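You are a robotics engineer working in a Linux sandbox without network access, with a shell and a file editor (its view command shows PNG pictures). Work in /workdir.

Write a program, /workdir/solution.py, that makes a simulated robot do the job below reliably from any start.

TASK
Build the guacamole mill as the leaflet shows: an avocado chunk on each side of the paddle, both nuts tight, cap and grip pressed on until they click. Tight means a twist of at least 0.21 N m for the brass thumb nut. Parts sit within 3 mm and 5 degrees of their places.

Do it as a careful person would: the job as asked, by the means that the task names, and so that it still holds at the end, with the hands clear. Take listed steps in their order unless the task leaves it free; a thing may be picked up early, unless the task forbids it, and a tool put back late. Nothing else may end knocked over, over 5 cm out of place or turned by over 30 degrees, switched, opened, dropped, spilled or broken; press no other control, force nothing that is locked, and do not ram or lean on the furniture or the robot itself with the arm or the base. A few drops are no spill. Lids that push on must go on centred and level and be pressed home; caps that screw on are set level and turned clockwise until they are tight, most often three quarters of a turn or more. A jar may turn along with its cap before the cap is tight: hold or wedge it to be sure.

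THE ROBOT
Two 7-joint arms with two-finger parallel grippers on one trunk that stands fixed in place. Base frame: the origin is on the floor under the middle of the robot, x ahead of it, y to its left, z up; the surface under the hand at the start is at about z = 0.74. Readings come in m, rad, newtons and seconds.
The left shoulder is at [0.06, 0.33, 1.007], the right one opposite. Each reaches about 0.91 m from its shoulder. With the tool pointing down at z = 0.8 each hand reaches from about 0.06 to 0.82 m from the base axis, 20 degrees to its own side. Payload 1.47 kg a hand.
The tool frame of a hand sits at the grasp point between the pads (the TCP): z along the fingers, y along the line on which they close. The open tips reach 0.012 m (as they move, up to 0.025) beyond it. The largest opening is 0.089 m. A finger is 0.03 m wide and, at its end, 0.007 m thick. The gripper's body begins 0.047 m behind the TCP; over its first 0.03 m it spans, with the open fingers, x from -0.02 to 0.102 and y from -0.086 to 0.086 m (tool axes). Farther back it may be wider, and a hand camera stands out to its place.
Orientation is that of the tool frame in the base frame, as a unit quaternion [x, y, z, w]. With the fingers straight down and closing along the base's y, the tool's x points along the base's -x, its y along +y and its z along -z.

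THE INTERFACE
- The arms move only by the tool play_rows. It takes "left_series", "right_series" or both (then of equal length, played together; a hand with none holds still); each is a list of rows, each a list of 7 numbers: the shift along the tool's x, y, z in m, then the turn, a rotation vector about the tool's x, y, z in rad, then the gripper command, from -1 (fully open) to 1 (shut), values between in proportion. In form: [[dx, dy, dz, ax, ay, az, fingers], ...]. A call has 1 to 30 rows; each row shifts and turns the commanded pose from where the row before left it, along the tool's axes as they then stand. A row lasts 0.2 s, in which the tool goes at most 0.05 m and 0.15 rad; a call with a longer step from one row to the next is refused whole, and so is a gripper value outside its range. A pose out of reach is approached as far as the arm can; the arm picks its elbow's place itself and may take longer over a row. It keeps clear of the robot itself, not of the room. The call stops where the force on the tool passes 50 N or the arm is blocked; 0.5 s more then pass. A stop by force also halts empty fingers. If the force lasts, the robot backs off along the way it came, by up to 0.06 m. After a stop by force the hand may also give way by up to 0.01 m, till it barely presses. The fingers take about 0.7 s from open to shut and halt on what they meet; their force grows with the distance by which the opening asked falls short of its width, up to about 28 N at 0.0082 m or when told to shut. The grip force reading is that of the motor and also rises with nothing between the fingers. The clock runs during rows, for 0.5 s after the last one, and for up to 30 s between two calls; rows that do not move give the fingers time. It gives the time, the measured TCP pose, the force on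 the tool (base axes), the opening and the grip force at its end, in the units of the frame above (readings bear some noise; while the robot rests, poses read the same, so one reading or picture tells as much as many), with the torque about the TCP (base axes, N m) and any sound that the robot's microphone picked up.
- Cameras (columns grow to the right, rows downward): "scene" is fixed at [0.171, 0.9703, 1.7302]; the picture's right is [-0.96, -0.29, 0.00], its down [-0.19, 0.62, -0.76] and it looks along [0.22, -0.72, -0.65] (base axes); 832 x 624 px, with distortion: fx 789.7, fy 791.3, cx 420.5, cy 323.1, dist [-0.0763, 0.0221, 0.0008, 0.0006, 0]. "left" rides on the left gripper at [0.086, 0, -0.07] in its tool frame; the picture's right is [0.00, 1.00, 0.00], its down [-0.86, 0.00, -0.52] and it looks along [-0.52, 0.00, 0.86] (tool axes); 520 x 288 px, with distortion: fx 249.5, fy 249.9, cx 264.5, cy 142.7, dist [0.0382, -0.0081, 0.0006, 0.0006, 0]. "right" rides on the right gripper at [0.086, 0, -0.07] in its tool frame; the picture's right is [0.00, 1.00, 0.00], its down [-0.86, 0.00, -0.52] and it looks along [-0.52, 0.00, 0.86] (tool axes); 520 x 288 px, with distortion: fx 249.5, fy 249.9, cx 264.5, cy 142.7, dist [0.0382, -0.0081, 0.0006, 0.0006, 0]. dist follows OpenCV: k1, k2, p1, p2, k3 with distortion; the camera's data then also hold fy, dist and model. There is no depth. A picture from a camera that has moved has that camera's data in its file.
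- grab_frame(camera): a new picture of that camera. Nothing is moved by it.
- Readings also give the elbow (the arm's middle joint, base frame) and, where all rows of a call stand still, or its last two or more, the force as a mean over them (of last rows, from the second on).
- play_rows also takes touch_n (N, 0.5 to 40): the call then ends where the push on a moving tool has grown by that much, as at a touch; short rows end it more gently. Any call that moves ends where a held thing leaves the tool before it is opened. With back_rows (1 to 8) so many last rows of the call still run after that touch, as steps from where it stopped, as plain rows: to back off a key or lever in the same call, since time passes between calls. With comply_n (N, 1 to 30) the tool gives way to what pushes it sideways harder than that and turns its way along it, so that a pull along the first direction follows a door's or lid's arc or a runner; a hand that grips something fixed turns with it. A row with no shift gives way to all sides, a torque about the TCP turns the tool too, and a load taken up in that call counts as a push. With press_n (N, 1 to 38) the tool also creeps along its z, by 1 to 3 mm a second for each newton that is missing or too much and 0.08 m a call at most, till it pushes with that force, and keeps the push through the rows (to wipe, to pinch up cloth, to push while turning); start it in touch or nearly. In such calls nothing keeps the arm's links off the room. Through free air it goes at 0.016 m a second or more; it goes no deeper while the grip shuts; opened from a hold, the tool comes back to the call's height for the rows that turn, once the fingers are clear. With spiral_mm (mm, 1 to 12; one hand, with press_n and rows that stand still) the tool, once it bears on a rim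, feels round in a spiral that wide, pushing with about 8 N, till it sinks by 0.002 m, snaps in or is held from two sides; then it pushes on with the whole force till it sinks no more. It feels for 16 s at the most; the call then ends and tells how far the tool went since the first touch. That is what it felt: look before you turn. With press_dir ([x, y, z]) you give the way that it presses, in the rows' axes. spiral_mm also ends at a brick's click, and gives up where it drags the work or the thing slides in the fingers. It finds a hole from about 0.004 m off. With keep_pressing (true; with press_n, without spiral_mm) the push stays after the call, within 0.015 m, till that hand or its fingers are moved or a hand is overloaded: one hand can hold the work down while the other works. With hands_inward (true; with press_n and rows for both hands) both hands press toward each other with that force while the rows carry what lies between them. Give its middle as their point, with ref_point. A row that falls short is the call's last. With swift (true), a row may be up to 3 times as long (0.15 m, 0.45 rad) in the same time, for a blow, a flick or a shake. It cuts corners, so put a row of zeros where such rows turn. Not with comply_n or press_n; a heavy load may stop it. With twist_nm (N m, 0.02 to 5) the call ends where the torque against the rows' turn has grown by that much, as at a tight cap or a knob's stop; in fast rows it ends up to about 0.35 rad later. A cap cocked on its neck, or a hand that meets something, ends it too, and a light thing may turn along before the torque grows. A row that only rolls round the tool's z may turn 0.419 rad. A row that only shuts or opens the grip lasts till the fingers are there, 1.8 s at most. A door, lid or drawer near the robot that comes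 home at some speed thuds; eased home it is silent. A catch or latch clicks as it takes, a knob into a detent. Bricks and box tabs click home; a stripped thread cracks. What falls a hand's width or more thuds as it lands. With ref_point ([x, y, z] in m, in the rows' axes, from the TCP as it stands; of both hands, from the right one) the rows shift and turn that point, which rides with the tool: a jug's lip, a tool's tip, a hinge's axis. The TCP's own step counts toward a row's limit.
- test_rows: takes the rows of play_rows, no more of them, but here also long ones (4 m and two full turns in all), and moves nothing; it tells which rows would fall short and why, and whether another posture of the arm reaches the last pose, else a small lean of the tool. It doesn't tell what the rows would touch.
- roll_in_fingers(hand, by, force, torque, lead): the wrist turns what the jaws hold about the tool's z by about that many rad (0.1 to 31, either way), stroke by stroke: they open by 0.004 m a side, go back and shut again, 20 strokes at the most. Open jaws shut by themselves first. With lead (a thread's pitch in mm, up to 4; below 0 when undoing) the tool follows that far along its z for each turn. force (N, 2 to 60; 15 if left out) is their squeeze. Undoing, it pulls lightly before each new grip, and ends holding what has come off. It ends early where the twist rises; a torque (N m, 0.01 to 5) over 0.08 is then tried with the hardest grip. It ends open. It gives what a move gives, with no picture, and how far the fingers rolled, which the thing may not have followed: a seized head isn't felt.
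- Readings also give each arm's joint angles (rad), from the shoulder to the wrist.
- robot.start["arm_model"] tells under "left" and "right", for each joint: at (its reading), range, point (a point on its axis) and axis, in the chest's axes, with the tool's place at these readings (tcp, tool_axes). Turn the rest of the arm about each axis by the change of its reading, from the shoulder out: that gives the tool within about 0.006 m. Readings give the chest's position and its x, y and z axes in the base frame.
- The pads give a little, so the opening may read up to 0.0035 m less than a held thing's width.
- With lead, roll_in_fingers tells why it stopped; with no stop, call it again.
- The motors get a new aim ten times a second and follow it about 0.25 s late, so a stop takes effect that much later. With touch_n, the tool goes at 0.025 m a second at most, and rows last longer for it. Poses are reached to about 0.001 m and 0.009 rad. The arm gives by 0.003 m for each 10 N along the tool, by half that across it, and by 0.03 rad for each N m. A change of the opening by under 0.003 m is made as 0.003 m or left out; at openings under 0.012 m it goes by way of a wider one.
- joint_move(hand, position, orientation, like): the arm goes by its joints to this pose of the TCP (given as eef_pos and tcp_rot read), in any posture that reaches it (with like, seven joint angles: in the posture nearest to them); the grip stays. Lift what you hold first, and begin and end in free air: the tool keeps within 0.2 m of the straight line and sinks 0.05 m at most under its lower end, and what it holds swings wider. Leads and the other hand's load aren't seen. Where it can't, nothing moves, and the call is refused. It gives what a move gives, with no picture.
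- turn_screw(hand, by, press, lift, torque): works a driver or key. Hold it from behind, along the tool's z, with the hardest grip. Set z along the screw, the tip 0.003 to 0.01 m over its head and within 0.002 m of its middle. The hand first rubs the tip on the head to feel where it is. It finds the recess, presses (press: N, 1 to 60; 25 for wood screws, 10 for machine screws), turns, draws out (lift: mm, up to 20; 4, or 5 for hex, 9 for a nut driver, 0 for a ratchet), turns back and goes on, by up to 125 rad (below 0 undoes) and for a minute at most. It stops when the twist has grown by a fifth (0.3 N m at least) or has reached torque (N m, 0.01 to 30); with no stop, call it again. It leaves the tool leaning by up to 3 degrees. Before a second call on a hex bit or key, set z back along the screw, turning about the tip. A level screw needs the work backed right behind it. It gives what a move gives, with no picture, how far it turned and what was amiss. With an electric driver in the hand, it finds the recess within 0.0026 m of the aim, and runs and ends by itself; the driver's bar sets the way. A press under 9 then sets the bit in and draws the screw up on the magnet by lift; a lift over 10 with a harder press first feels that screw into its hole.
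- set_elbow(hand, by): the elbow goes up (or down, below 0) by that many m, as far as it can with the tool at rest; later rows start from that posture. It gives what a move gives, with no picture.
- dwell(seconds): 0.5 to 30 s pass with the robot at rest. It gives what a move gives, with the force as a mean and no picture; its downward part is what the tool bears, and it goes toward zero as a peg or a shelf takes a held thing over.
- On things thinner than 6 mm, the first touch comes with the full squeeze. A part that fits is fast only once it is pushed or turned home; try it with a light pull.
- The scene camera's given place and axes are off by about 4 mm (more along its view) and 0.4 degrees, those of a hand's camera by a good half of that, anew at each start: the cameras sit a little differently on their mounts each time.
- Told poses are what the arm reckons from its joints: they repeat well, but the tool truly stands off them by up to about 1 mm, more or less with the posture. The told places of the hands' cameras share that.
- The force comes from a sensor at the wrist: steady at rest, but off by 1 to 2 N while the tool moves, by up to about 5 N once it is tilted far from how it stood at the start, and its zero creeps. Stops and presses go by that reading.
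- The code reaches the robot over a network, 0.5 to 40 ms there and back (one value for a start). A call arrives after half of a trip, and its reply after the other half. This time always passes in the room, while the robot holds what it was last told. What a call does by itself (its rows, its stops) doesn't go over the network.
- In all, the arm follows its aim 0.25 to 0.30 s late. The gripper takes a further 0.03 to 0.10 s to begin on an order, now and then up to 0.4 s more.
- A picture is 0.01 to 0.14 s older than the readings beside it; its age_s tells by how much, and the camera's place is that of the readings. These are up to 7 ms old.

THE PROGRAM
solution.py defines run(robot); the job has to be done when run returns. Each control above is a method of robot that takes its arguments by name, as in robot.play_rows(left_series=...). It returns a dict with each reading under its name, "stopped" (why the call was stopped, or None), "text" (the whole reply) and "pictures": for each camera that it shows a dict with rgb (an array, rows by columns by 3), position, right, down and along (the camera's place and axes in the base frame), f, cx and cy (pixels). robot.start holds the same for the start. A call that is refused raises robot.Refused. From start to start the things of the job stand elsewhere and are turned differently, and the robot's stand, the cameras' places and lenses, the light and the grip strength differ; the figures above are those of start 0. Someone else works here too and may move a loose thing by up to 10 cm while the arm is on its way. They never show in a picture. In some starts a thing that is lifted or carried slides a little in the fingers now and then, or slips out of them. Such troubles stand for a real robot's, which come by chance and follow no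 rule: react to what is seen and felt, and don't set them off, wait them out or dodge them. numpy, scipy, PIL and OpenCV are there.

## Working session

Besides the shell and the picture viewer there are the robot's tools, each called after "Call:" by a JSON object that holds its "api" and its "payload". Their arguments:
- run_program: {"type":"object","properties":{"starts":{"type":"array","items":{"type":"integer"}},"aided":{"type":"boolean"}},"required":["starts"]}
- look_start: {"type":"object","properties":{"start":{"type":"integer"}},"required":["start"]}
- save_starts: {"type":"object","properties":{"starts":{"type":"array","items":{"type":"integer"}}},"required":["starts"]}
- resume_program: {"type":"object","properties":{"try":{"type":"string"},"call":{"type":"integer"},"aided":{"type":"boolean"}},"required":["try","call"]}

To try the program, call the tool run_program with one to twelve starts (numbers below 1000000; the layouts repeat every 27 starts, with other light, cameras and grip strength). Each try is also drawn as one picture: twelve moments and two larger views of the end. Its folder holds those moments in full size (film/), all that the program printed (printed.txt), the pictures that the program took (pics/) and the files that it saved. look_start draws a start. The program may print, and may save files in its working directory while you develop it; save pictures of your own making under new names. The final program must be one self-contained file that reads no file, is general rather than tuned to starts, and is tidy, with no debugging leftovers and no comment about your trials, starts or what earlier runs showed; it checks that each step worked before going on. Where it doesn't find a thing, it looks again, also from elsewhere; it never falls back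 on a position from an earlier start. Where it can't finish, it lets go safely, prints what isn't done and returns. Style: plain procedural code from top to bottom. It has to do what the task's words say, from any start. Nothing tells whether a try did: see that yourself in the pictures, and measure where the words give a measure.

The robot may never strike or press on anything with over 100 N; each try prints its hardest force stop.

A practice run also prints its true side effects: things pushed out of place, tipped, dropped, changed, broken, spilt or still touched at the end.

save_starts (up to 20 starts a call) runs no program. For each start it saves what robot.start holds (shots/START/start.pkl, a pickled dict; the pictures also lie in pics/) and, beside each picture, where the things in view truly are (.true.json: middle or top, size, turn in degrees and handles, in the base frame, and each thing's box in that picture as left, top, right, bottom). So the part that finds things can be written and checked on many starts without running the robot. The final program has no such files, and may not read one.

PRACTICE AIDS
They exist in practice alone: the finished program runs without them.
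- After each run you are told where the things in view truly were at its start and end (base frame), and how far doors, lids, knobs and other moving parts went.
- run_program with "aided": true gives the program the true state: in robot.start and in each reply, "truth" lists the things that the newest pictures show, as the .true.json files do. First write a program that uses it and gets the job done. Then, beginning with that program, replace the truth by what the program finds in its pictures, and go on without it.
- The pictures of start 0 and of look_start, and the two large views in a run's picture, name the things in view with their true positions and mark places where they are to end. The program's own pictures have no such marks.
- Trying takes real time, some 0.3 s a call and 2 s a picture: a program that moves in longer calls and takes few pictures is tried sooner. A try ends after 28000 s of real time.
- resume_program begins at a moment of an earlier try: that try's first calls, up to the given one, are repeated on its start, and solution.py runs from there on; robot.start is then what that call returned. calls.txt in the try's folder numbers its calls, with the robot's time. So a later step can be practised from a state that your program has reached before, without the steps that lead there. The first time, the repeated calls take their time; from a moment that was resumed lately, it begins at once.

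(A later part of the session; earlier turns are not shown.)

```bash
cd /workdir; cat dev/40_parts.py dev/50_seeing.py
```

```text
# ---------------------------------------------------------------- the parts

TABLE_TOP, BOARD_TOP = 0.74, 0.752
ROD_Y, ROD_TOP = 0.092, 0.199
# The bench round the mill, in the axes of its base: the board's corners, the table's near edge and the wall.
BOARD_LOW, BOARD_HIGH = np.array([-0.225, -0.43]), np.array([0.105, 0.43])
TABLE_EDGE, WALL = -0.254, -0.575


def corners(points):
    flat = np.ptp(points[:, 2]) == 0
    return points[ConvexHull(points[:, :2] if flat else points).vertices]


def edge(colour, points, inward=False, within=None):
    """An outline to be seen in pictures: a colour ends at a convex piece, or inward at a hole, within a rim."""
    return {'colour': colour, 'points': corners(points), 'inward': inward, 'within': within}


def describe(colour, solids, edges=None, body=None, holes=(), turns=24, flips=False, rests=(), count=1):
    """A kind of part, with its origin under its middle and its z up as it sits in the mill.

    Its main colour shows on some convex solids, less some holes. It looks the same in so many turns about z.
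    Rests are the leans in degrees and the levels at which it may be found, besides upright on board or table."""
    body = np.vstack(solids) if body is None else np.vstack(body)
    return {'colour': colour, 'solids': [corners(solid) for solid in solids], 'body': body, 'turns': turns,
            'edges': edges or [edge(colour, solid) for solid in solids], 'holes': holes, 'flips': flips,
            'rests': (*rests, (0, BOARD_TOP), (0, TABLE_TOP)), 'count': count, 'height': body[:, 2].max(),
            'middle': (np.vstack(solids).min(0) + np.vstack(solids).max(0)) / 2}


def top_face(points):
    return points[points[:, 2] == points[:, 2].max()]


def spacer(colour, length):
    tube = lathe((10, 0), (10, length))
    return describe(colour, [tube], [edge(colour, tube), *[edge('dark', lathe((4.6, z))) for z in (0, length)]],
                    flips=True, rests=LYING, count=2)


LYING, UPTURNED = [(90, BOARD_TOP), (90, TABLE_TOP)], [(180, BOARD_TOP), (180, TABLE_TOP)]
TIPPED, CRADLED = [(11, TABLE_TOP)], [(0, BOARD_TOP + 9 * MM)]
BASE, RODS = slab(150, 230, 0, 22, corner=3, spacing=9), [lathe((4, 22), (4, 199), y=y) for y in (-92, 92)]
LEAFLET = apply(frame(axes=turn(Y * 0.63)), slab(2, 420, 0, 325, spacing=12))
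BOWL = lathe((30, 0), (30, 4), (37, 7), (48, 14), (55, 22), (60, 35), (62.5, 56))
DECK, DECK_HOLE = slab(144, 224, 0, 12, corner=12), lathe((55, 0), (55, 12))
HOPPER, HOPPER_RIM = lathe((53.5, 0), (53.5, 18), (61, 18), (61, 21), (55, 21), (64, 66)), lathe((61.5, 66))
SIEVE, SIEVE_HUB = lathe((50, 0), (50, 3), (0.1, 3)), lathe((11, 3), (11, 19))
BLADES = [slab(3, 94, 0.5, 27.5), lathe((11, 16), (11, 28))]
SHAFT = [lathe((5, 28), (5, 106)), lathe((4, 106), (4, 118)), lathe((2.4, 118), (2.4, 128))]
CHUNK = MM * np.array([[share * np.cos(a) - 14.5, y, share * np.sin(a)] for y in np.linspace(-21, 21, 8)
                       for share in (0, 15, 29 * np.sqrt(1 - ((y - 7) / 50) ** 2)) for a in np.linspace(0, 1.57, 9)])
BRIDGE = slab(30, 220, 0, 14, corner=8, spacing=3)
CRANK, CRANK_PIN = slab(24, 88, 0, 12, corner=8, y=-31, spacing=3), lathe((4, 12), (4, 32), y=-62)
KEYHOLE = top_face(slab(6.2, 8.2, 0, 12))
NUT_HEAD, NUT_COLLAR = lathe((14.7, 5), (14.7, 14)), lathe((8, 0), (8, 5))
KINDS = {
    'base': describe('red', [BASE], [edge('red', slab(150, 230, 1.5, 20, 3)), edge('brass', lathe((40, 24.4))),
                                     *[edge('steel', rod) for rod in RODS]], [BASE, *RODS], turns=2),
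    'leaflet': describe('paper', [LEAFLET], turns=1),
    'bowl': describe('blue', [BOWL], body=[BOWL, BOWL * [0.95, 0.95, 1]], rests=TIPPED),
    'deck': describe('red', [DECK], [edge('lit red', slab(144, 224, 10.4, 10.4, 12)), edge('lit red', top_face(DECK_HOLE), True),
                                     *[edge('lit red', lathe((4.7, 12), y=y), True) for y in (-92, 92)]],
                     [DECK[np.hypot(DECK[:, 0], DECK[:, 1]) > 55 * MM], DECK_HOLE], [DECK_HOLE],
                     turns=2, rests=CRADLED),
    'hopper': describe('grey', [lathe((65.5, 66))],
                       [edge('grey', lathe((64, 66))), edge('grey', HOPPER_RIM, True),
                        edge('grey', lathe((51, 3)), within=HOPPER_RIM), edge('grey', lathe((45, 3)), True, HOPPER_RIM)],
                       [HOPPER, lathe((45, 3), (51, 3), (51, 18), (61.5, 66))], [lathe((60, 66))], rests=TIPPED),
    'sieve': describe('grey', [SIEVE], [edge('grey', SIEVE), edge('brass', SIEVE_HUB), edge('dark', lathe((4.6, 19)))],
                      [SIEVE, SIEVE_HUB], rests=TIPPED),
    'paddle': describe('green', BLADES, [*[edge('green', p) for p in BLADES], *[edge('steel', p) for p in SHAFT]],
                       BLADES + SHAFT, turns=2),
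    'bridge': describe('red', [BRIDGE], [edge('lit red', slab(30, 220, 12.4, 12.4, 8)), edge('lit red', lathe((5.5, 14)), True),
                                         *[edge('lit red', lathe((4.7, 14), y=y), True) for y in (-92, 92)]],
                       turns=2, rests=CRADLED),
    'crank': describe('black', [CRANK], [edge('black', CRANK), edge('lit black', top_face(CRANK)),
                                         edge('dark', KEYHOLE), edge('light', CRANK_PIN)],
                      [CRANK, CRANK_PIN], turns=1, rests=CRADLED),
    'long spacer': spacer('black', 75),
    'short spacer': spacer('green', 60),
    'chunk': describe('avocado', [CHUNK], [edge('yellow', CHUNK)], turns=1, count=2),
    'nut': describe('brass', [NUT_HEAD, NUT_COLLAR],
                    [edge('brass', NUT_HEAD), edge('brass', NUT_COLLAR), *[edge('dark', lathe((4.6, z))) for z in (0, 14)]],
                    rests=[*LYING, *UPTURNED, (30, TABLE_TOP), (55, TABLE_TOP)], count=2),
    'grip': describe('green', [lathe((9, 0), (11.7, 6), (13, 20), (13, 29), (8, 35))], rests=LYING),
    'cap': describe('brass', [lathe((9.4, 0), (9.4, 13), (5.5, 18))], rests=LYING),
    # Not parts, but the spots by which paddle and crank are measured where they have to meet.
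    'shaft': describe('light', [lathe((4.8, 106))], count=0),
    'keyhole': describe('dark', [KEYHOLE], count=0),
}


def off_board(points):
    """How far some points lie beyond the board's edge; before the mill is found, all count as on the board."""
    if 'bench' not in STATE:
        return np.full(np.shape(points)[:-1], -1.0)
    local = apply(inverse(STATE['bench']), points)[..., :2]
    return np.maximum(BOARD_LOW - local, local - BOARD_HIGH).max(-1)


def ground(points):
    """Height of the board or the table under some points."""
    return np.where(off_board(points) < 0, BOARD_TOP, TABLE_TOP)


def middle_of(part):
    return apply(part['pose'], KINDS[part['kind']]['middle'])


def body_of(part):
    return apply(part['pose'], KINDS[part['kind']]['body'])



# ---------------------------------------------------------------- seeing the parts

def ramp(value, start, end):
    return np.clip((value - start) / (end - start), 0, 1)


def likeness(view, colour):
    """For each pixel, how much it looks like a colour, judged against the wood in the same picture."""
    if not view['maps']:
        logs = np.log(cv2.GaussianBlur(view['image'], (0, 0), 0.6) + 6)
        shades = np.stack([logs.mean(2), logs[..., 0] - logs[..., 1], logs[..., 1] - logs[..., 2]])
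        wood = (np.abs(shades[1] - 0.24) < 0.12) & (np.abs(shades[2] - 0.5) < 0.2) & (shades[0] > np.median(shades[0]))
        usual = np.median(shades[:, wood], 1) if wood.mean() > 0.03 else [np.percentile(shades[0], 80), 0.23, 0.47]
        light, red, yellow = shades - np.float32(usual)[:, None, None]
        ripe = ramp(yellow + red + 0.7 * light, -0.1, 0.1)
        glare = ramp(view['image'][..., 1], 195, 220) * ramp(light, 0.15, 0.3) * ramp(yellow, -0.44, -0.36)
        view['maps'] = {
            'red': ramp(red - 0.6 * yellow, 0.06, 0.2) * ramp(red, -0.04, 0.05) * ramp(light, -1.9, -1.4),
            'green': ramp(red, -0.03, -0.12) * ramp(yellow - 2 * red, 0.15, 0.35) * (1 - ripe),
            'avocado': ramp(red, 0.04, -0.08) * ramp(yellow, 0.15, 0.4) * ripe,
            'brass': np.maximum(ramp(yellow, 0.17, 0.45) * ramp(red, -0.14, -0.04), glare),
            'blue': ramp(yellow + red, -0.45, -0.85),
            'black': ramp(light + 2 * np.minimum(yellow + red, 0), -0.7, -1.15) * ramp(yellow + red, 0.22, 0.05)
            * ramp(yellow + red, -0.95, -0.7) * ramp(red, -0.36, -0.26),
            'grey': ramp(yellow + red, -0.1, -0.3) * ramp(yellow + red, -0.95, -0.7) * ramp(light, -0.9, -0.5),
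            'paper': ramp(yellow + red, -0.1, -0.25) * ramp(light, -1.0, -0.6),
            'steel': ramp(yellow + red + 0.15 * light, 0.0, -0.25),
            'yellow': ramp(yellow, 0.17, 0.5), 'light': ramp(light, -1.0, 0.3), 'dark': ramp(light, -0.7, -2.4)}
        view['maps']['lit red'] = view['maps']['red'] * ramp(light, -1.4, -0.3)
        view['maps']['lit black'] = view['maps']['black'] * ramp(light, -1.8, -0.7)
    return view['maps'][colour]


def outline(view, points):
    """Spots along the outline of a convex piece, their pixels and outward normals, and the outline itself."""
    pixels = project(view, points)
    ring = cv2.convexHull(pixels.astype(np.float32), returnPoints=False)[:, 0]
    edges = pixels[np.roll(ring, -1)] - pixels[ring]
    lengths = np.linalg.norm(edges, axis=1) + 1e-9
    ends = np.cumsum(lengths)
    marks = np.linspace(0, ends[-1], int(np.clip(ends[-1] / 3, 8, 200)), endpoint=False)
    edge = np.searchsorted(ends, marks, 'right')
    back = ((ends[edge] - marks) / lengths[edge])[:, None]
    spots = points[ring[edge]] * back + points[np.roll(ring, -1)[edge]] * (1 - back)
    normals = edges[edge, ::-1] * [1, -1] / lengths[edge, None]
    return spots, project(view, spots), normals, pixels[ring].astype(np.float32)


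def depth_in(ring, pixels):
    """How far some pixels lie inside a convex outline."""
    normals = (np.roll(ring, -1, 0) - ring)[:, ::-1] * [1, -1]
    normals /= np.linalg.norm(normals, axis=1)[:, None] + 1e-9
    return ((ring * normals).sum(1) - pixels @ normals.T).min(1)


def contours(view, kind, pose):
    """The visible stretches of a part's edges: (colour, spots, pixels, normals away from the colour) for each."""
    edges = KINDS[kind]['edges']
    lines = [outline(view, apply(pose, piece['points'])) for piece in edges]
    found = []
    for piece, (spots, pixels, normals, _) in zip(edges, lines):
        seen = visible(view, spots)
        for ring in view.get('hidden', ()):
            seen &= depth_in(ring, pixels) < -2
        if np.ptp(piece['points'][:, 2]) == 0:
            seen &= unit(view['eye'][:3, 3] - spots[0]) @ pose[:3, 2] * (1 if piece['points'][0, 2] else -1) > 0.3
        if piece['within'] is not None:
            seen &= depth_in(outline(view, apply(pose, piece['within']))[3], pixels) > 2
        for other, line in zip(edges, lines):
            if other is not piece and other['colour'] == piece['colour'] and np.ptp(other['points'][:, 2]) > 0:
                seen &= piece['inward'] | (depth_in(line[3], pixels) < -1)
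        if seen.any():
            found.append((piece['colour'], spots[seen], pixels[seen], normals[seen] * (-1 if piece['inward'] else 1)))
    return found


def nudged(pose, centre, axes, change):
    """A pose shifted and turned about a centre, along the given axes."""
    spin = turn(axes @ change[3:6])
    return frame(centre + spin @ (pose[:3, 3] - centre) + axes @ change[:3], spin @ pose[:3, :3])


def part_rows(view, kind, pose, reach):
    """The edge rows of a part, each with a last entry that is 0 on shiny steel and 1 on plain colours."""
    rows = [np.c_[edge_rows(view, *line, reach, likeness(view, colour)), np.full(len(line[0]), colour != 'steel')]
            for colour, *line in contours(view, kind, pose)]
    rows = np.vstack(rows or [np.zeros((0, 9))])
    rows[:, 7] = ramp(rows[:, 7], 0.05, 0.4)
    return rows


def fit(kind, pose, views, shift, tip, axes=np.eye(3), centre=None, reaches=(8, 4, 2)):
    """Lays a part's outline on the edges in some pictures, with the doubt about its place (mm) and turn (degrees).

    Returns the pose, and the share of its visible outline that lies on edges of its colour."""
    spread = np.r_[np.multiply(shift, MM), np.radians(tip), 0.4] + 1e-6
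    centre = apply(pose, KINDS[kind]['middle']) if centre is None else centre
    change, share = np.zeros(7), 0.0
    for reach in reaches:
        now = nudged(pose, centre, axes, change)
        rows = np.vstack([part_rows(view, kind, now, reach) for view in views])
        offsets, strength, plain = rows[:, 6:].T
        if plain.sum() < 8:
            return now, 0.0
        effect = np.c_[effect_on(rows, centre + axes @ change[:3], axes), np.ones(len(rows))]
        weights = strength * (0.3 + 0.7 * plain) * min(0.25, 30 / len(rows))
        step, misses = robust_step(effect, offsets - change[6], weights, spread, change, reach)
        change += step
        share = np.average(strength * (np.abs(misses) < 1.5), weights=plain)
    return nudged(pose, centre, axes, change), share


def calibrate(views, parts=()):
    """The camera's true mount on the tool, from where the open fingers and some level parts show in its pictures."""
    spread = np.r_[1.1 * MM, 1.1 * MM, 2.5 * MM, [0.0035] * 3, 0.3, np.tile([0.004, 0.004, 0.03, 0.4], len(parts))]
    error = np.zeros(len(spread))
    for reach in (14, 8, 4, 3, 3):
        effects, offsets, weights = [], [], []
        for view in views:
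            view['eye'] = view['tool'] @ CAMERA_MOUNT @ frame(error[:3], turn(error[3:6]))
            found = [(finger_rows(view, reach), 6, None)]
            for index, part in enumerate(parts if reach < 5 else ()):
                x, y, spin = error[7 + 4 * index:10 + 4 * index]
                pose = nudged(part['pose'], middle_of(part), np.eye(3), [x, y, 0, 0, 0, spin])
                found.append((part_rows(view, part['kind'], pose, reach), 10 + 4 * index, middle_of(part)))
            for rows, column, centre in found:
                effect = np.zeros((len(rows), len(error)))
                effect[:, :6], effect[:, column] = -effect_on(rows, view['eye'][:3, 3], view['eye'][:3, :3]), 1
                if centre is not None:
                    effect[:, column - 3:column] = effect_on(rows, centre, np.eye(3))[:, [0, 1, 5]]
                effects.append(effect)
                offsets.append(rows[:, 6] - error[column])
                weights.append((rows[:, 7] > 0.2) / len(views) if centre is None else 0.04 * rows[:, 7] * rows[:, 8])
        error += robust_step(np.vstack(effects), np.hstack(offsets), np.hstack(weights), spread, error, reach)[0]
    return CAMERA_MOUNT @ frame(error[:3], turn(error[3:6]))





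def clear_pixels(view):
    """The pixels that look at the table top and not at a finger, the mill or the leaflet."""
    if 'clear' not in view:
        height, width = view['image'].shape[:2]
        mask = np.zeros((height, width), np.uint8)
        mask[4:-4, 4:-4] = 1
        if 'bench' in STATE:
            spots = on_level(view, np.stack(np.meshgrid(np.arange(width), np.arange(height)), -1), TABLE_TOP)
            local = apply(inverse(STATE['bench']), spots)
            mask &= (local[..., 0] > TABLE_EDGE + 3 * MM) & (local[..., 1] > WALL + 10 * MM)
        for low, high in finger_boxes(view['opening']):
            box = np.stack(np.meshgrid(*np.transpose([low - 1.5 * MM, high + 1.5 * MM])), -1).reshape(-1, 3)
            cv2.fillConvexPoly(mask, cv2.convexHull(project(view, apply(view['tool'], box)).astype(np.int32)), 0)
        for part in STATE['parts']:
            if part['placed']:
                for solid in KINDS[part['kind']]['solids'] if part['kind'] == 'base' else [KINDS[part['kind']]['body']]:
                    cv2.fillConvexPoly(mask, cv2.convexHull(np.int32(project(view, apply(part['pose'], solid)))), 0)
        view['clear'] = mask.astype(np.float32)
    return view['clear']


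def silhouette(kind, to_pixels, size):
    """A part's main colour as a mask, and a band beside it."""
    shape = np.zeros(size, np.uint8)
    for value, pieces in ((1, KINDS[kind]['solids']), (0, KINDS[kind]['holes'])):
        for piece in pieces:
            cv2.fillConvexPoly(shape, cv2.convexHull(np.int32(to_pixels(piece) * 16)), value, shift=4)
    return shape, cv2.dilate(shape, np.ones((13, 13))) - cv2.dilate(shape, np.ones((3, 3)))


def cover(kind, pose, views):
    """How well a part's shape covers a patch of its colour and no more, from 0 to 1."""
    scores, weights = [0.0], [0.1]
    for view in views:
        points = apply(pose, np.vstack(KINDS[kind]['solids']))
        pixels = project(view, points)
        low, high = np.int32(np.maximum([pixels.min(0) - 8, pixels.max(0) + 9], 0))
        window = np.s_[low[1]:high[1], low[0]:high[0]]
        clear, like = clear_pixels(view)[window], likeness(view, KINDS[kind]['colour'])[window]
        if clear.any():
            inside, beside = silhouette(kind, lambda piece: project(view, apply(pose, piece)) - low, clear.shape) * clear
            scores.append((like * inside).sum() / (inside.sum() + 1) - 1.5 * (like * beside).sum() / (beside.sum() + 1))
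            weights.append(sample(clear_pixels(view), pixels[None]).mean() ** 2)
    return np.average(scores, weights=weights)


def resting(kind, middle, heading, lean, level):
    """The pose of a part with its middle over a spot and its lowest point on a level."""
    axes = turn(Z * heading) @ turn(Y * np.radians(lean))
    pose = frame(middle - axes @ KINDS[kind]['middle'], axes)
    return shifted(pose, Z * (level - apply(pose, KINDS[kind]['body'])[:, 2].min()))


def is_tipped(pose):
    return 4 < lean_of(pose) < 80


def can_rest(kind, pose):
    """Whether a part could stay so: on the board, on the table, or tipped over the board's edge."""
    points = apply(pose, KINDS[kind]['body'])
    beyond, height = off_board(points), points[:, 2] - BOARD_TOP
    if height.min() > -4 * MM:
        return off_board(apply(pose, KINDS[kind]['middle'])) < 5 * MM
    return beyond[height < -3 * MM].min() > -5 * MM and (not is_tipped(pose) or np.hypot(beyond, height).min() < 6 * MM)


def mosaic(views, colour, z):
    """A colour's likeness on a level plane, as the mean over some pictures, and the spots of its cells."""
    spots = np.stack(np.meshgrid(np.arange(0.12, 0.92, 0.002), np.arange(-0.76, 0.6, 0.002), [z]), -1)[:, :, 0]
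    total, weight = 0, 1e-3
    for view in views:
        pixels = project(view, spots)
        clear = sample(clear_pixels(view), pixels)
        total, weight = total + clear * sample(likeness(view, colour), pixels), weight + clear
    return np.float32(total / weight), spots


def seeds(kind, views, lean):
    """The spots and headings at which the shape of a kind of part, seen from above, matches its colour."""
    poses = [resting(kind, np.zeros(3), heading, lean, BOARD_TOP - 4 * MM)
             for heading in np.arange(0, np.pi, np.pi / 12 if lean or KINDS[kind]['turns'] < 3 else np.pi)]
    like, spots = mosaic(views, KINDS[kind]['colour'], apply(poses[0], KINDS[kind]['middle'])[2])
    half = int(np.ptp(np.vstack(KINDS[kind]['solids']), axis=0).max() / 0.003) + 8
    matches = []
    for pose in poses:
        inside, beside = silhouette(kind, lambda piece: apply(pose, piece)[:, :2] / 0.002 + half, (2 * half + 1,) * 2)
        kernel = np.float32(inside / inside.sum() - 0.8 * beside / beside.sum())
        matches.append(cv2.filter2D(like, -1, kernel, borderType=cv2.BORDER_CONSTANT))
    best = cv2.GaussianBlur(np.max(matches, 0), (0, 0), 1)
    peaks = np.argwhere((best == cv2.dilate(best, np.ones((13, 13)))) & (best > max(0.15, 0.35 * best.max())))
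    return [(spots[row, column], np.argmax([match[row, column] for match in matches]) * np.pi / 12)
            for row, column in sorted(peaks, key=lambda peak: -best[tuple(peak)])[:8]]


def settle(kind, pose, views, shift=8, reaches=(8, 4, 2)):
    """Fits a part that rests on the bench; returns its pose and how well it shows."""
    axes = turn(Z * np.arctan2(pose[1, 2], pose[0, 2]))
    points = apply(pose, KINDS[kind]['body'])
    if is_tipped(pose):
        pose, share = fit(kind, pose, views, (shift, shift, 0.3), (3, 10, 15), axes, points[points[:, 2].argmin()], reaches)
    elif lean_of(pose) > 45:
        pose, share = fit(kind, pose, views, (shift, shift, 0.4), (0.1, 1, 15), axes, None, reaches)
    else:
        pose, share = fit(kind, pose, views, (shift, shift, 0.3), (0.1, 0.1, 10), axes, None, reaches)
    return pose, (share + cover(kind, pose, views)) / 2 - 0.04 * (is_tipped(pose) or lean_of(pose) > 100)


def sightings(kind, views):
    """Where a kind of part seems to be in some pictures, as new parts."""
    found = []
    for lying in {lean == 90 for lean, _ in KINDS[kind]['rests']}:
        for spot, angle in seeds(kind, views, 90 * lying):
            for lean, level in [rest for rest in KINDS[kind]['rests'] if (rest[0] == 90) == lying]:
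                count = 8 if lean % 180 else 1 if KINDS[kind]['turns'] > 2 else 4
                poses = [resting(kind, spot, angle + 2 * np.pi * k / count, lean, level) for k in range(count)]
                scores = [cover(kind, pose, views) if can_rest(kind, pose) else 0 for pose in poses]
                for index in np.argsort(scores)[-2:]:
                    if scores[index] > 0.05:
                        pose, score = settle(kind, poses[index], views)
                        if score > 0.4 and can_rest(kind, pose):
                            found.append({'kind': kind, 'pose': pose, 'score': score, 'placed': False})
    return found


def overlap(part, other):
    apart = np.linalg.norm(middle_of(other) - middle_of(part))
    return apart < 0.017 or apart < 0.15 and min(np.linalg.norm(body_of(one) - middle_of(two), axis=1).min()
                                                 for one, two in ((part, other), (other, part))) < 0.008


def sort_out(found, known):
    """Of some sightings, the best set in which none overlaps another or a known part and no kind is too many."""
    found = sorted([part for part in found if not any(overlap(part, other) for other in known)], key=lambda part: -part['score'])
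    kinds, clash = [part['kind'] for part in found], functools.cache(lambda a, b: overlap(found[a], found[b]))

    def greedy(order):
        taken = []
        for index in order:
            room = KINDS[kinds[index]]['count'] - sum(other['kind'] == kinds[index] for other in known)
            if sum(kinds[other] == kinds[index] for other in taken) < room and not any(clash(index, other) for other in taken):
                taken.append(index)
        return taken

    best = greedy(range(len(found)))
    for first in sorted(kinds.index(kind) for kind in set(kinds)):
        best = max(best, greedy([first, *best, *range(len(found))]), key=lambda taken: sum(found[k]['score'] - 0.3 for k in taken))
    return [found[index] for index in best]
```

```bash
cd /workdir; cat dev/60_routes.py dev/62_survey.py dev/64_grips.py
```

```text
# ---------------------------------------------------------------- finding room for the hand

PARKED = {'right': frame([0.26, -0.35, 1.14], pointing_down(0)), 'left': frame([0.26, 0.56, 1.14], pointing_down(0.8))}
# The pegs and the paddle's socket on the board, and a fence before the things at the table's far left.
FIXTURES = np.vstack([*[lathe((4, 0), (4, 13), x=x, y=y) for x in (-5, 55) for y in (-330, -390)],
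                      lathe((11, 0), (11, 16), x=-85, y=-345), slab(500, 1, 0, 100, y=545, spacing=12)])
# How to look at a spot, in order of choice: the camera's dip in degrees, and how much farther off it stays.
STEEP = ((90, 0), (90, 0.04), (78, 0), (90, 0.08), (78, 0.06), (90, 0.13), (64, 0), (64, 0.08))
SLANTING = ((55, 0), (62, 0), (55, 0.04), (62, 0.05), (55, 0.09), (62, 0.1))
AHEAD = np.radians([0, -15, 15, -30, 30, -50, 50, -90, 90])
COLUMNS = [lathe((70, 700), (70, 1000), x=x / MM, y=y / MM)[::3] for x, y in SHOULDERS.values()]


def hand_boxes(opening):
    """The hand as boxes (low corner, high corner) in the tool's axes; the first four are its pads."""
    half, tip = opening / 2 / MM, tip_reach(opening) / MM
    finger = np.array([[[-15, half, tip - 11], [15, half + 7.5, tip]], [[-16, half, tip - 45], [16, half + 13.5, tip - 11]],
                       [[-13, half, tip - 55], [13, half + 24, tip - 45]], [[-13, half, tip - 66], [13, half + 38, tip - 55]],
                       [[-8, half + 10, -85], [8, 52 + 0.76 * half, tip - 63]]])
    fingers = np.stack([finger, np.sort(finger * [1, -1, 1], axis=1)], 1).reshape(-1, 2, 3)
    return MM * np.concatenate([fingers, [
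        [[-24, -53, -70], [24, 53, -47]], [[-31, -53, -110], [31, 53, -70]], [[-40, -55, -230], [40, 55, -110]],
        [[-58, -18, -120], [-30, 18, -77]], [[73, -14, -100], [111, 14, -63]],
        [[55, -7, -112], [80, 7, -85]], [[30, -7, -130], [55, 7, -100]]]])


def box_corners(boxes):
    return np.stack([boxes[:, pick, [0, 1, 2]] for pick in np.ndindex(2, 2, 2)], 1).reshape(-1, 3)


def gap_to(points, pose, boxes):
    """The least distance from some points to boxes that ride on a pose, up to 5 cm."""
    local = apply(inverse(pose), points).astype(np.float32)
    local = local[((local > boxes[:, 0].min(0) - 0.05) & (local < boxes[:, 1].max(0) + 0.05)).all(1)]
    gaps = [np.maximum(np.maximum(low - local, local - high), 0) for low, high in boxes.astype(np.float32)]
    return np.sqrt(min((gap * gap).sum(1).min(initial=0.0025) for gap in gaps))


def to_wall(points):
    return apply(inverse(STATE['bench']), points)[..., 1] - WALL


def headroom(poses, boxes):
    """For each pose, the least distance of boxes that ride on it from the bench, and from the wall less a margin."""
    points = box_corners(boxes) @ poses[:, :3, :3].transpose(0, 2, 1) + poses[:, None, :3, 3]
    return np.minimum(points[..., 2] - ground(points), to_wall(points) - 0.008).min(1)


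def obstacles(*but):
    """Points on all that stands on the bench, but for some parts."""
    rim = slab(*(BOARD_HIGH - BOARD_LOW) / MM, 0, 0)[::2] + [*(BOARD_LOW + BOARD_HIGH) / 2, 0]
    rim = rim[np.isclose(rim[:, :2], BOARD_LOW).any(1) | np.isclose(rim[:, :2], BOARD_HIGH).any(1)]
    points = np.vstack([apply(STATE['bench'], np.vstack([FIXTURES, rim])), *STATE['cradles'].values(), *COLUMNS,
                        *[body_of(part) for part in STATE['parts'] if not any(part is other for other in but)]])
    return points[np.unique(np.round(points / 0.003) @ [1e6, 1e3, 1], return_index=True)[1]]


def arm_gaps(hand, angles, points):
    """For rows of joint angles: the least distance of forearm and wrist from some points and from the wall."""
    joints = arm_frames(hand, angles)[1]
    balls = np.stack([joints[:, 3], (joints[:, 3] + joints[:, 4]) / 2, joints[:, 4], joints[:, 6]], 1)
    radii = np.array([0.1, 0.095, 0.095, 0.06])
    return (np.minimum(cKDTree(points).query(balls, distance_upper_bound=0.16)[0], to_wall(balls)) - radii).min(1)


def judge(hand, poses, openings, points, rise, least=1.5 * MM):
    """What each tool pose costs, coming down on it from above: infinite if it is out of reach or has no room."""
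    poses, costs, shapes = np.array(poses), np.full(len(poses), np.inf), [hand_boxes(opening) for opening in openings]
    roomy = np.min([headroom(poses, boxes) for boxes in shapes], 0) > least
    if not roomy.any():
        return costs
    angles, good = postures(hand, poses)
    above, good_above = postures(hand, [shifted(pose, Z * rise) for pose in poses], angles)
    good &= good_above & (np.abs(above - angles).max(1) < 0.5 + 3 * rise) & (arm_gaps(hand, angles, points) > 0.005)
    for index in np.flatnonzero(good & roomy):
        gap, height = min(0.05, to_wall(apply(poses[index], box_corners(shapes[0]))).min() / 2 - 0.007), 0.0
        while gap > least and height < rise + 0.004:
            here = gap_to(points, shifted(poses[index], Z * height), shapes[0])
            gap, height = min(gap, here + height / 20 * (here > least)), height + max(here, 0.004)
        if gap > least:
            wrist, stretched = np.abs(angles[index, 4:]), above[index, 3] < 0.72
            costs[index] = 4 * np.exp(-gap / 0.005) + 0.3 * wrist[0] + 0.1 * wrist[2] ** 2 + 2 * (wrist[2] > 2.85) + 3 * stretched
    return costs


def route_is_clear(hand, stations, points, margin):
    """Whether the hand and its load stay clear while the joints go evenly from each posture to the next."""
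    path = np.vstack([np.linspace(a, b, int(np.abs(b - a).max() / (0.012 + 2 * margin)) + 2)
                      for a, b in zip(stations, stations[1:])])
    poses = arm_frames(hand, path)[0]
    shapes = [(np.eye(4), hand_boxes(float(reading(hand, 'width'))))]
    if STATE['held']:
        body = KINDS[STATE['held']['part']['kind']]['body']
        shapes.append((STATE['held']['pose'], np.array([[body.min(0), body.max(0)]])))
    return (all(headroom(poses @ place, boxes).min() > margin for place, boxes in shapes)
            and all(gap_to(points, pose @ place, boxes) > margin for pose in poses[np.argsort(poses[:, 2, 3])] for place, boxes in shapes)
            and arm_gaps(hand, path, points).min() > -0.01)


def stations_over(hand, pose, angles, points, margin):
    """The clear poses at and straight over a pose that the arm reaches from its posture there, each with its posture."""
    poses = [shifted(pose, Z * rise) for rise in np.arange(11) * 0.025]
    above, good = postures(hand, poses, angles)
    above[0], good[0] = angles, True
    return [station for station, within in zip(zip(poses, above), np.cumprod(good))
            if within and route_is_clear(hand, [station[1]] * 2, points, margin)]


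def travel(hand, goal):
    """Takes the tool to a pose by the lowest clear route: straight up, across by the joints, straight down."""
    other = HANDS[hand == 'right']
    if np.linalg.norm(STATE['aim'][other][:3, 3] - PARKED[other][:3, 3]) > 0.01 and goal is not PARKED[hand]:
        travel(other, PARKED[other])
    points = obstacles(*[STATE['held']['part']] if STATE['held'] else [])
    start = STATE['aim'][hand]
    passes = [frame([x, y * (1 if hand == 'left' else -1), 1.14], pose[:3, :3])
              for pose in (goal, start) for x, y in ((0.5, 0.15), (0.4, 0.3))]
    detours = [[(pose, angles)] for pose, angles, good in zip(passes, *postures(hand, passes)) if good]
    for margin, ways in ((0.02, [[]]), (0.01, [[]]), (0.02, detours), (0.007, [[], *detours]), (0.003, [[], *detours])):
        ladders = [stations_over(hand, start, reading(hand, 'joint angles'), points, margin),
                   stations_over(hand, goal, postures(hand, [goal])[0][0], points, margin)]
        rungs = {tuple(sum(pose[2, 3] < height for pose, _ in ladder[:-1]) for ladder in ladders)
                 for height in np.arange(0.75, 1.3, 0.025)} if all(ladders) else ()
        for route in [[ladders[0][up], *way, ladders[1][down]] for way in ways for up, down in sorted(rungs)]:
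            if route_is_clear(hand, [angles for _, angles in route], points, margin):
                if route[0][0][2, 3] > start[2, 3]:
                    go(hand, route[0][0], stride=0.03)
                for pose, angles in route[1:]:
                    swing_to(hand, pose, angles)
                if route[-1][0][2, 3] > goal[2, 3]:
                    go(hand, goal, stride=0.03)
                return
    raise Setback(f'no clear route for the {hand} hand')


def hands_for(spot):
    """The hands that may work at a spot, the handier one first."""
    return ('left', 'right') if spot[1] > STATE['bench'][1, 3] + 0.12 else ('right', 'left')[:1 + (spot[1] > -0.2)]


def view_of(spot, distance, headings=None, hand=None, vantages=STEEP):
    """Takes a picture of a spot from the handiest place, with the camera toward one of some headings, the first if it can."""
    points, choices = obstacles(), np.arange(12) * np.pi / 6 if headings is None else headings
    for hand in [hand] if hand else hands_for(spot):
        for dip, further in vantages:
            axes = [pointing_down(angle, np.radians(dip - 90) + CAMERA_DIP) for angle in choices]
            poses = [frame(spot - tool @ apply(CAMERA_MOUNT, Z * (distance + further)), tool) for tool in axes]
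            costs = judge(hand, poses, [float(reading(hand, 'width'))], points, 0.02, least=0.022)
            costs += 0 if headings is None else 2 * np.abs(wrap(headings - headings[0], np.pi))
            if np.isfinite(costs.min()):
                travel(hand, poses[costs.argmin()])
                return look(hand)
    raise Setback('there is no place to look from')


# ---------------------------------------------------------------- looking over the bench

# Places for the camera over the bench, in the axes of the mill's base: hand, x, y and heading.
LOOKOUTS = (('right', -0.13, -0.05, 1.57), ('right', -0.02, -0.2, 1.57), ('right', -0.13, -0.3, -1.57),
            ('right', 0.03, -0.36, -1.57), ('left', -0.13, 0.36, 1.57), ('left', -0.07, 0.2, -1.57))
SURE, SEEN = 0.45, 0.3


def overhead(place, heading):
    """The tool's pose with its camera at a place and looking straight down."""
    axes = pointing_down(heading, CAMERA_DIP)
    return frame(place - axes @ CAMERA_MOUNT[:3, 3], axes)


def find_base():
    """Raises the hands, finds the mill's base and returns the pictures taken."""
    pictures = STATE['robot'].start['pictures']
    views = [make_view(pictures[hand], FULL_OPENING, STATE['mount'][hand]) for hand in HANDS]
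    for hand in HANDS:
        if STATE['aim'][hand][2, 3] < 1.07:
            lift(hand, 1.08 - STATE['aim'][hand][2, 3], stride=0.025)
    swing_to('left', PARKED['left'], postures('left', [PARKED['left']])[0][0])
    for place in ([0.5, -0.08, 1.22], [0.45, -0.25, 1.22], [0.45, 0.08, 1.22]):
        goal = overhead(place, np.pi / 2)
        swing_to('right', goal, postures('right', [goal])[0][0])
        views.append(look('right'))
        for part in sort_out(sightings('base', views) + sightings('deck', views), []):
            if part['kind'] == 'base' and part['score'] > 0.5:
                part.update(pose=part['pose'] @ frame(axes=turn(Z * np.pi * (part['pose'][0, 0] < 0))), placed=True)
                STATE['parts'], STATE['bench'] = [part], part['pose']
                return views[2:]
    raise Setback('the base of the mill is not to be seen')


def find_leaflet(views):
    """Finds the leaflet behind the mill, so that the hands keep clear of it."""
    def pose_of(x, y, heading):
        return STATE['bench'] @ frame([x, y, TABLE_TOP - BOARD_TOP], turn(Z * heading))

    best = np.array([0.17, 0.0, 0.0])
    for scale in (4, 2, 2, 1):
        for step in np.diag([0.007, 0.012, 0.03]) * scale:
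            best = max((best + k * step for k in range(-2, 3)), key=lambda at: cover('leaflet', pose_of(*at), views))
    pose = fit('leaflet', pose_of(*best), views, (8, 8, 0.1), (0.1, 0.1, 3))[0]
    STATE['parts'].append({'kind': 'leaflet', 'pose': pose, 'score': 1.0, 'placed': True})


def loose(kind=None):
    held = STATE['held'] and STATE['held']['part']
    return [part for part in STATE['parts'] if not part['placed'] and part is not held and kind in (None, part['kind'])]


def placed(kind):
    return [part for part in STATE['parts'] if part['placed'] and part['kind'] == kind]


def notice(views, afresh=None):
    """Brings the loose parts up to date with new pictures; looks anew for those in doubt, and for one kind."""
    for view in views:
        view.pop('clear', None)
    parts = loose()
    for part in parts:
        points = body_of(part)[::5]
        seen = [view for view in views if sample(clear_pixels(view), project(view, points)[None]).mean() > 0.6
                and unit(view['eye'][:3, 3] - points[0])[2] > 0.5]
        if seen:
            pose, part['score'] = settle(part['kind'], part['pose'], seen, 3, (5, 3, 2))
            part['pose'] = pose if part['score'] > SURE else part['pose']
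    others = [part for part in STATE['parts'] if not any(part is one for one in parts)]
    for kind, traits in KINDS.items():
        known = sum(part['kind'] == kind and part['score'] > SURE for part in STATE['parts'])
        if known < traits['count'] or kind == afresh:
            parts += sightings(kind, views)
    STATE['parts'] = others + sort_out(parts, others)


def survey(shift=(0, 0)):
    """Takes pictures of the whole bench from above."""
    views = []
    for hand, x, y, heading in LOOKOUTS:
        goal = overhead(apply(STATE['bench'], [x + shift[0], y + shift[1], 0.39]), heading)
        if postures(hand, [goal])[1][0]:
            travel(hand, goal)
            set_opening(hand, FULL_OPENING)
            views.append(look(hand))
    return views


def take_stock():
    """Finds the base, the leaflet and the parts, and with their help the true mounts of the cameras."""
    views = find_base() + survey()
    find_leaflet(views)
    notice(views)
    marks = [part for part in STATE['parts']
             if part['score'] > 0.6 and lean_of(part['pose']) < 2 and part['kind'] not in ('leaflet', 'crank')]
    for hand in HANDS:
        own = [view for view in views if view['hand'] == hand]
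        STATE['mount'][hand] = calibrate(own, marks) if own else STATE['mount'][hand]
    for part in loose() + placed('base'):
        part['pose'] = settle(part['kind'], part['pose'], views, 2, (3, 2))[0]


# ---------------------------------------------------------------- choosing a grip

def pinch(point, width, bite, pitch=0, aside=0, spin=0, roll=0, cost=0.0):
    """A way to hold a part: the pads close on a point of it, so far within their tips and aside (mm, degrees)."""
    axes = turn(Z * np.radians(spin)) @ turn(X * np.radians(roll)) @ pointing_down(0, np.radians(pitch))
    place = np.multiply(point, MM) - axes @ [aside * MM, 0, tip_reach(width * MM) - bite * MM]
    return {'pose': frame(place, axes), 'width': width * MM, 'cost': cost}


def from_above(point, width, depth, pitches=(0, -15, 15), spins=(0,), roll=0):
    """Pinches from above, in which the pads reach so deep under a point at the top of the part."""
    return [pinch(np.subtract(point, Z * (depth - 15 * abs(np.sin(np.radians(pitch))))), width, 0, pitch, 0, spin, roll,
                  cost=abs(pitch) / 10) for pitch in pitches for spin in spins]


def across(height, width, depth, pitches, cost=0):
    """Pinches for a turned part that lies on its side, in which a corner of the pads reaches so deep past its axis."""
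    return [pinch((np.sign(pitch) * depth, 0, height), width, 0, pitch, 15 * np.sign(pitch * (90 - abs(pitch))),
                  cost=cost + abs(abs(pitch) - 45) / 25 + 7 / depth) for pitch in pitches]


def tube_grips(length, width):
    return (from_above((0, 0, length), width, 20) + across(length - 16, width, 7.5, (-45, 45, -60, 60, -30, 30, -75, 75))
            + across(8, width, 6, (-70, 70), cost=3))


GRIPS = {
    'long spacer': tube_grips(75, 20),
    'short spacer': tube_grips(60, 20),
    'bowl': [grip for side in (-1, 1) for grip in from_above((0, side * 58, 56), 6, 15, roll=-15 * side)],
    'deck': from_above((63.5, 0, 12), 17, 16, spins=(-90, 90)),
    'hopper': [grip for side in (-1, 1) for grip in from_above((0, side * 59, 66), 5, 17, roll=-12 * side)],
    'sieve': from_above((0, 0, 19), 22, 13),
    'paddle': from_above((0, 0, 106), 10, 30, (0,), range(0, 180, 15)) + from_above((0, 0, 106), 10, 25, (-15, 15), (0, 90)),
    'chunk': [pinch((x, 0, 19), 42, 4.5, pitch * side, 0, 90 + 90 * side)
              for x, pitch in ((-7, 13), (-7, 11), (-3, 8), (0, 4)) for side in (1, -1)],
    'bridge': from_above((0, 0, 14), 30, 11, spins=(90,)),
    'nut': from_above((0, 0, 14), 29, 11, (0,)),
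    'crank': from_above((0, -24, 12), 24, 9.5, spins=(-90, 90)),
    'cap': from_above((0, 0, 18), 19, 14) + across(10, 19, 6.5, (-45, 45, -60, 60)),
    'grip': from_above((0, 0, 35), 26, 20) + across(22, 26, 9.5, (-45, 45, -60, 60, -30, 30)),
}
# Further grips that serve only to set a part down where it is easier to take.
ROUGH_GRIPS = {
    'long spacer': [grip for height in (37, 60) for depth in (7.5, 3) for grip in across(height, 20, depth, (-90, 90))],
    'short spacer': [grip for depth in (7.5, 3) for grip in across(30, 20, depth, (-90, 90))],
    'bridge': [grip for y in (-55, 55) for grip in from_above((0, y, 14), 30, 11, (0,), (-90, 90))]
    + [pinch((0, y, z), 30, 0, pitch, 0, 90, cost=4) for y, z, pitch in ((-90, 6, 50), (-97, 3, 36), (-100, 2, 30))],
    'chunk': from_above((-5, 0, 29), 42, 20, (0, -15, 15, -30, 30), (0, 180)),
    'nut': [pinch((0, 0, 9.5), 29, bite, pitch, aside, cost=4 / bite + abs(aside) / 10 + abs(pitch) / 60)
            for bite in (2.5, 5) for pitch in (0, 20, -20, 40, -40, 60, -60, 90, -90) for aside in (-9, 0, 9)]
    + [pinch((0, 0, 12), 29, 0, pitch, 15 * np.sign(pitch), cost=4) for pitch in (120, -120, 130, -130)],
    'cap': across(8, 19, 6.5, (-90, 90)),
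    'grip': across(22, 26, 9.5, (-90, 90)),
}


def symmetries(kind, flips=False):
    """The turns that leave a kind of part looking the same."""
    traits = KINDS[kind]
    turns = [frame(axes=turn(Z * 2 * np.pi * k / traits['turns'])) for k in range(traits['turns'])]
    over = frame(Z * traits['height'], turn(X * np.pi))
    return turns + [over @ one for one in turns if flips and traits['flips']]


def release_opening(width):
    """How far the fingers open to let go of a part; a wide part leaves little room."""
    return width + (0.008 if width < 0.04 else 0.004)


def best_seat(hand, kind, grip, seats, points, limit=np.inf):
    """For a part held in a grip: the cost, the part's pose and the tool's pose at the handiest of some seats."""
    best = (limit, None, None)
    for seat in sorted(seats, key=lambda seat: seat['cost']):
        if seat['cost'] < best[0]:
            poses = [seat['pose'] @ one @ grip['pose'] for one in symmetries(kind)]
            costs = judge(hand, poses, [release_opening(grip['width']), grip['width']], points, seat['rise']) + seat['cost']
            if costs.min() < best[0]:
                best = (costs.min(), seat, poses[costs.argmin()])
    return best


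def plan_pick(part, grips, seats, *without):
    """The handiest way to take a part to one of some seats, if some other parts were not there, or None."""
    kind, plans = part['kind'], []
    points, others = obstacles(*without), obstacles(part, *without)
    stands = [part['pose'] @ one for one in symmetries(kind, flips=True)]
    for rank, hand in enumerate(hands_for(middle_of(part))):
        for grip in sorted(grips, key=lambda grip: grip['cost']):
            least = min([plan['cost'] for plan in plans], default=np.inf) - grip['cost'] - rank
            at_seat = None
            options = [stand for stand in stands if (stand @ grip['pose'])[2, 2] < -0.45]
            for spare in (0.022, 0.012, 0.006) if options and least > 0 else ():
                costs = judge(hand, [stand @ grip['pose'] for stand in options],
                              [grip['width'] + spare, grip['width']], points, HOVER)
                costs += [2 * ((stand @ grip['pose'])[2, 0] < -0.4) for stand in options]
                if costs.min() < least:
                    at_seat = best_seat(hand, kind, grip, seats, others, least)[0] if at_seat is None else at_seat
                    cost = costs.min() + at_seat
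                    if cost < least:
                        least = cost
                        plans.append({'cost': cost + grip['cost'] + rank, 'hand': hand, 'grip': grip, 'seats': seats,
                                      'stand': options[costs.argmin()], 'opening': grip['width'] + spare})
    return min(plans, key=lambda plan: plan['cost'], default=None)
```

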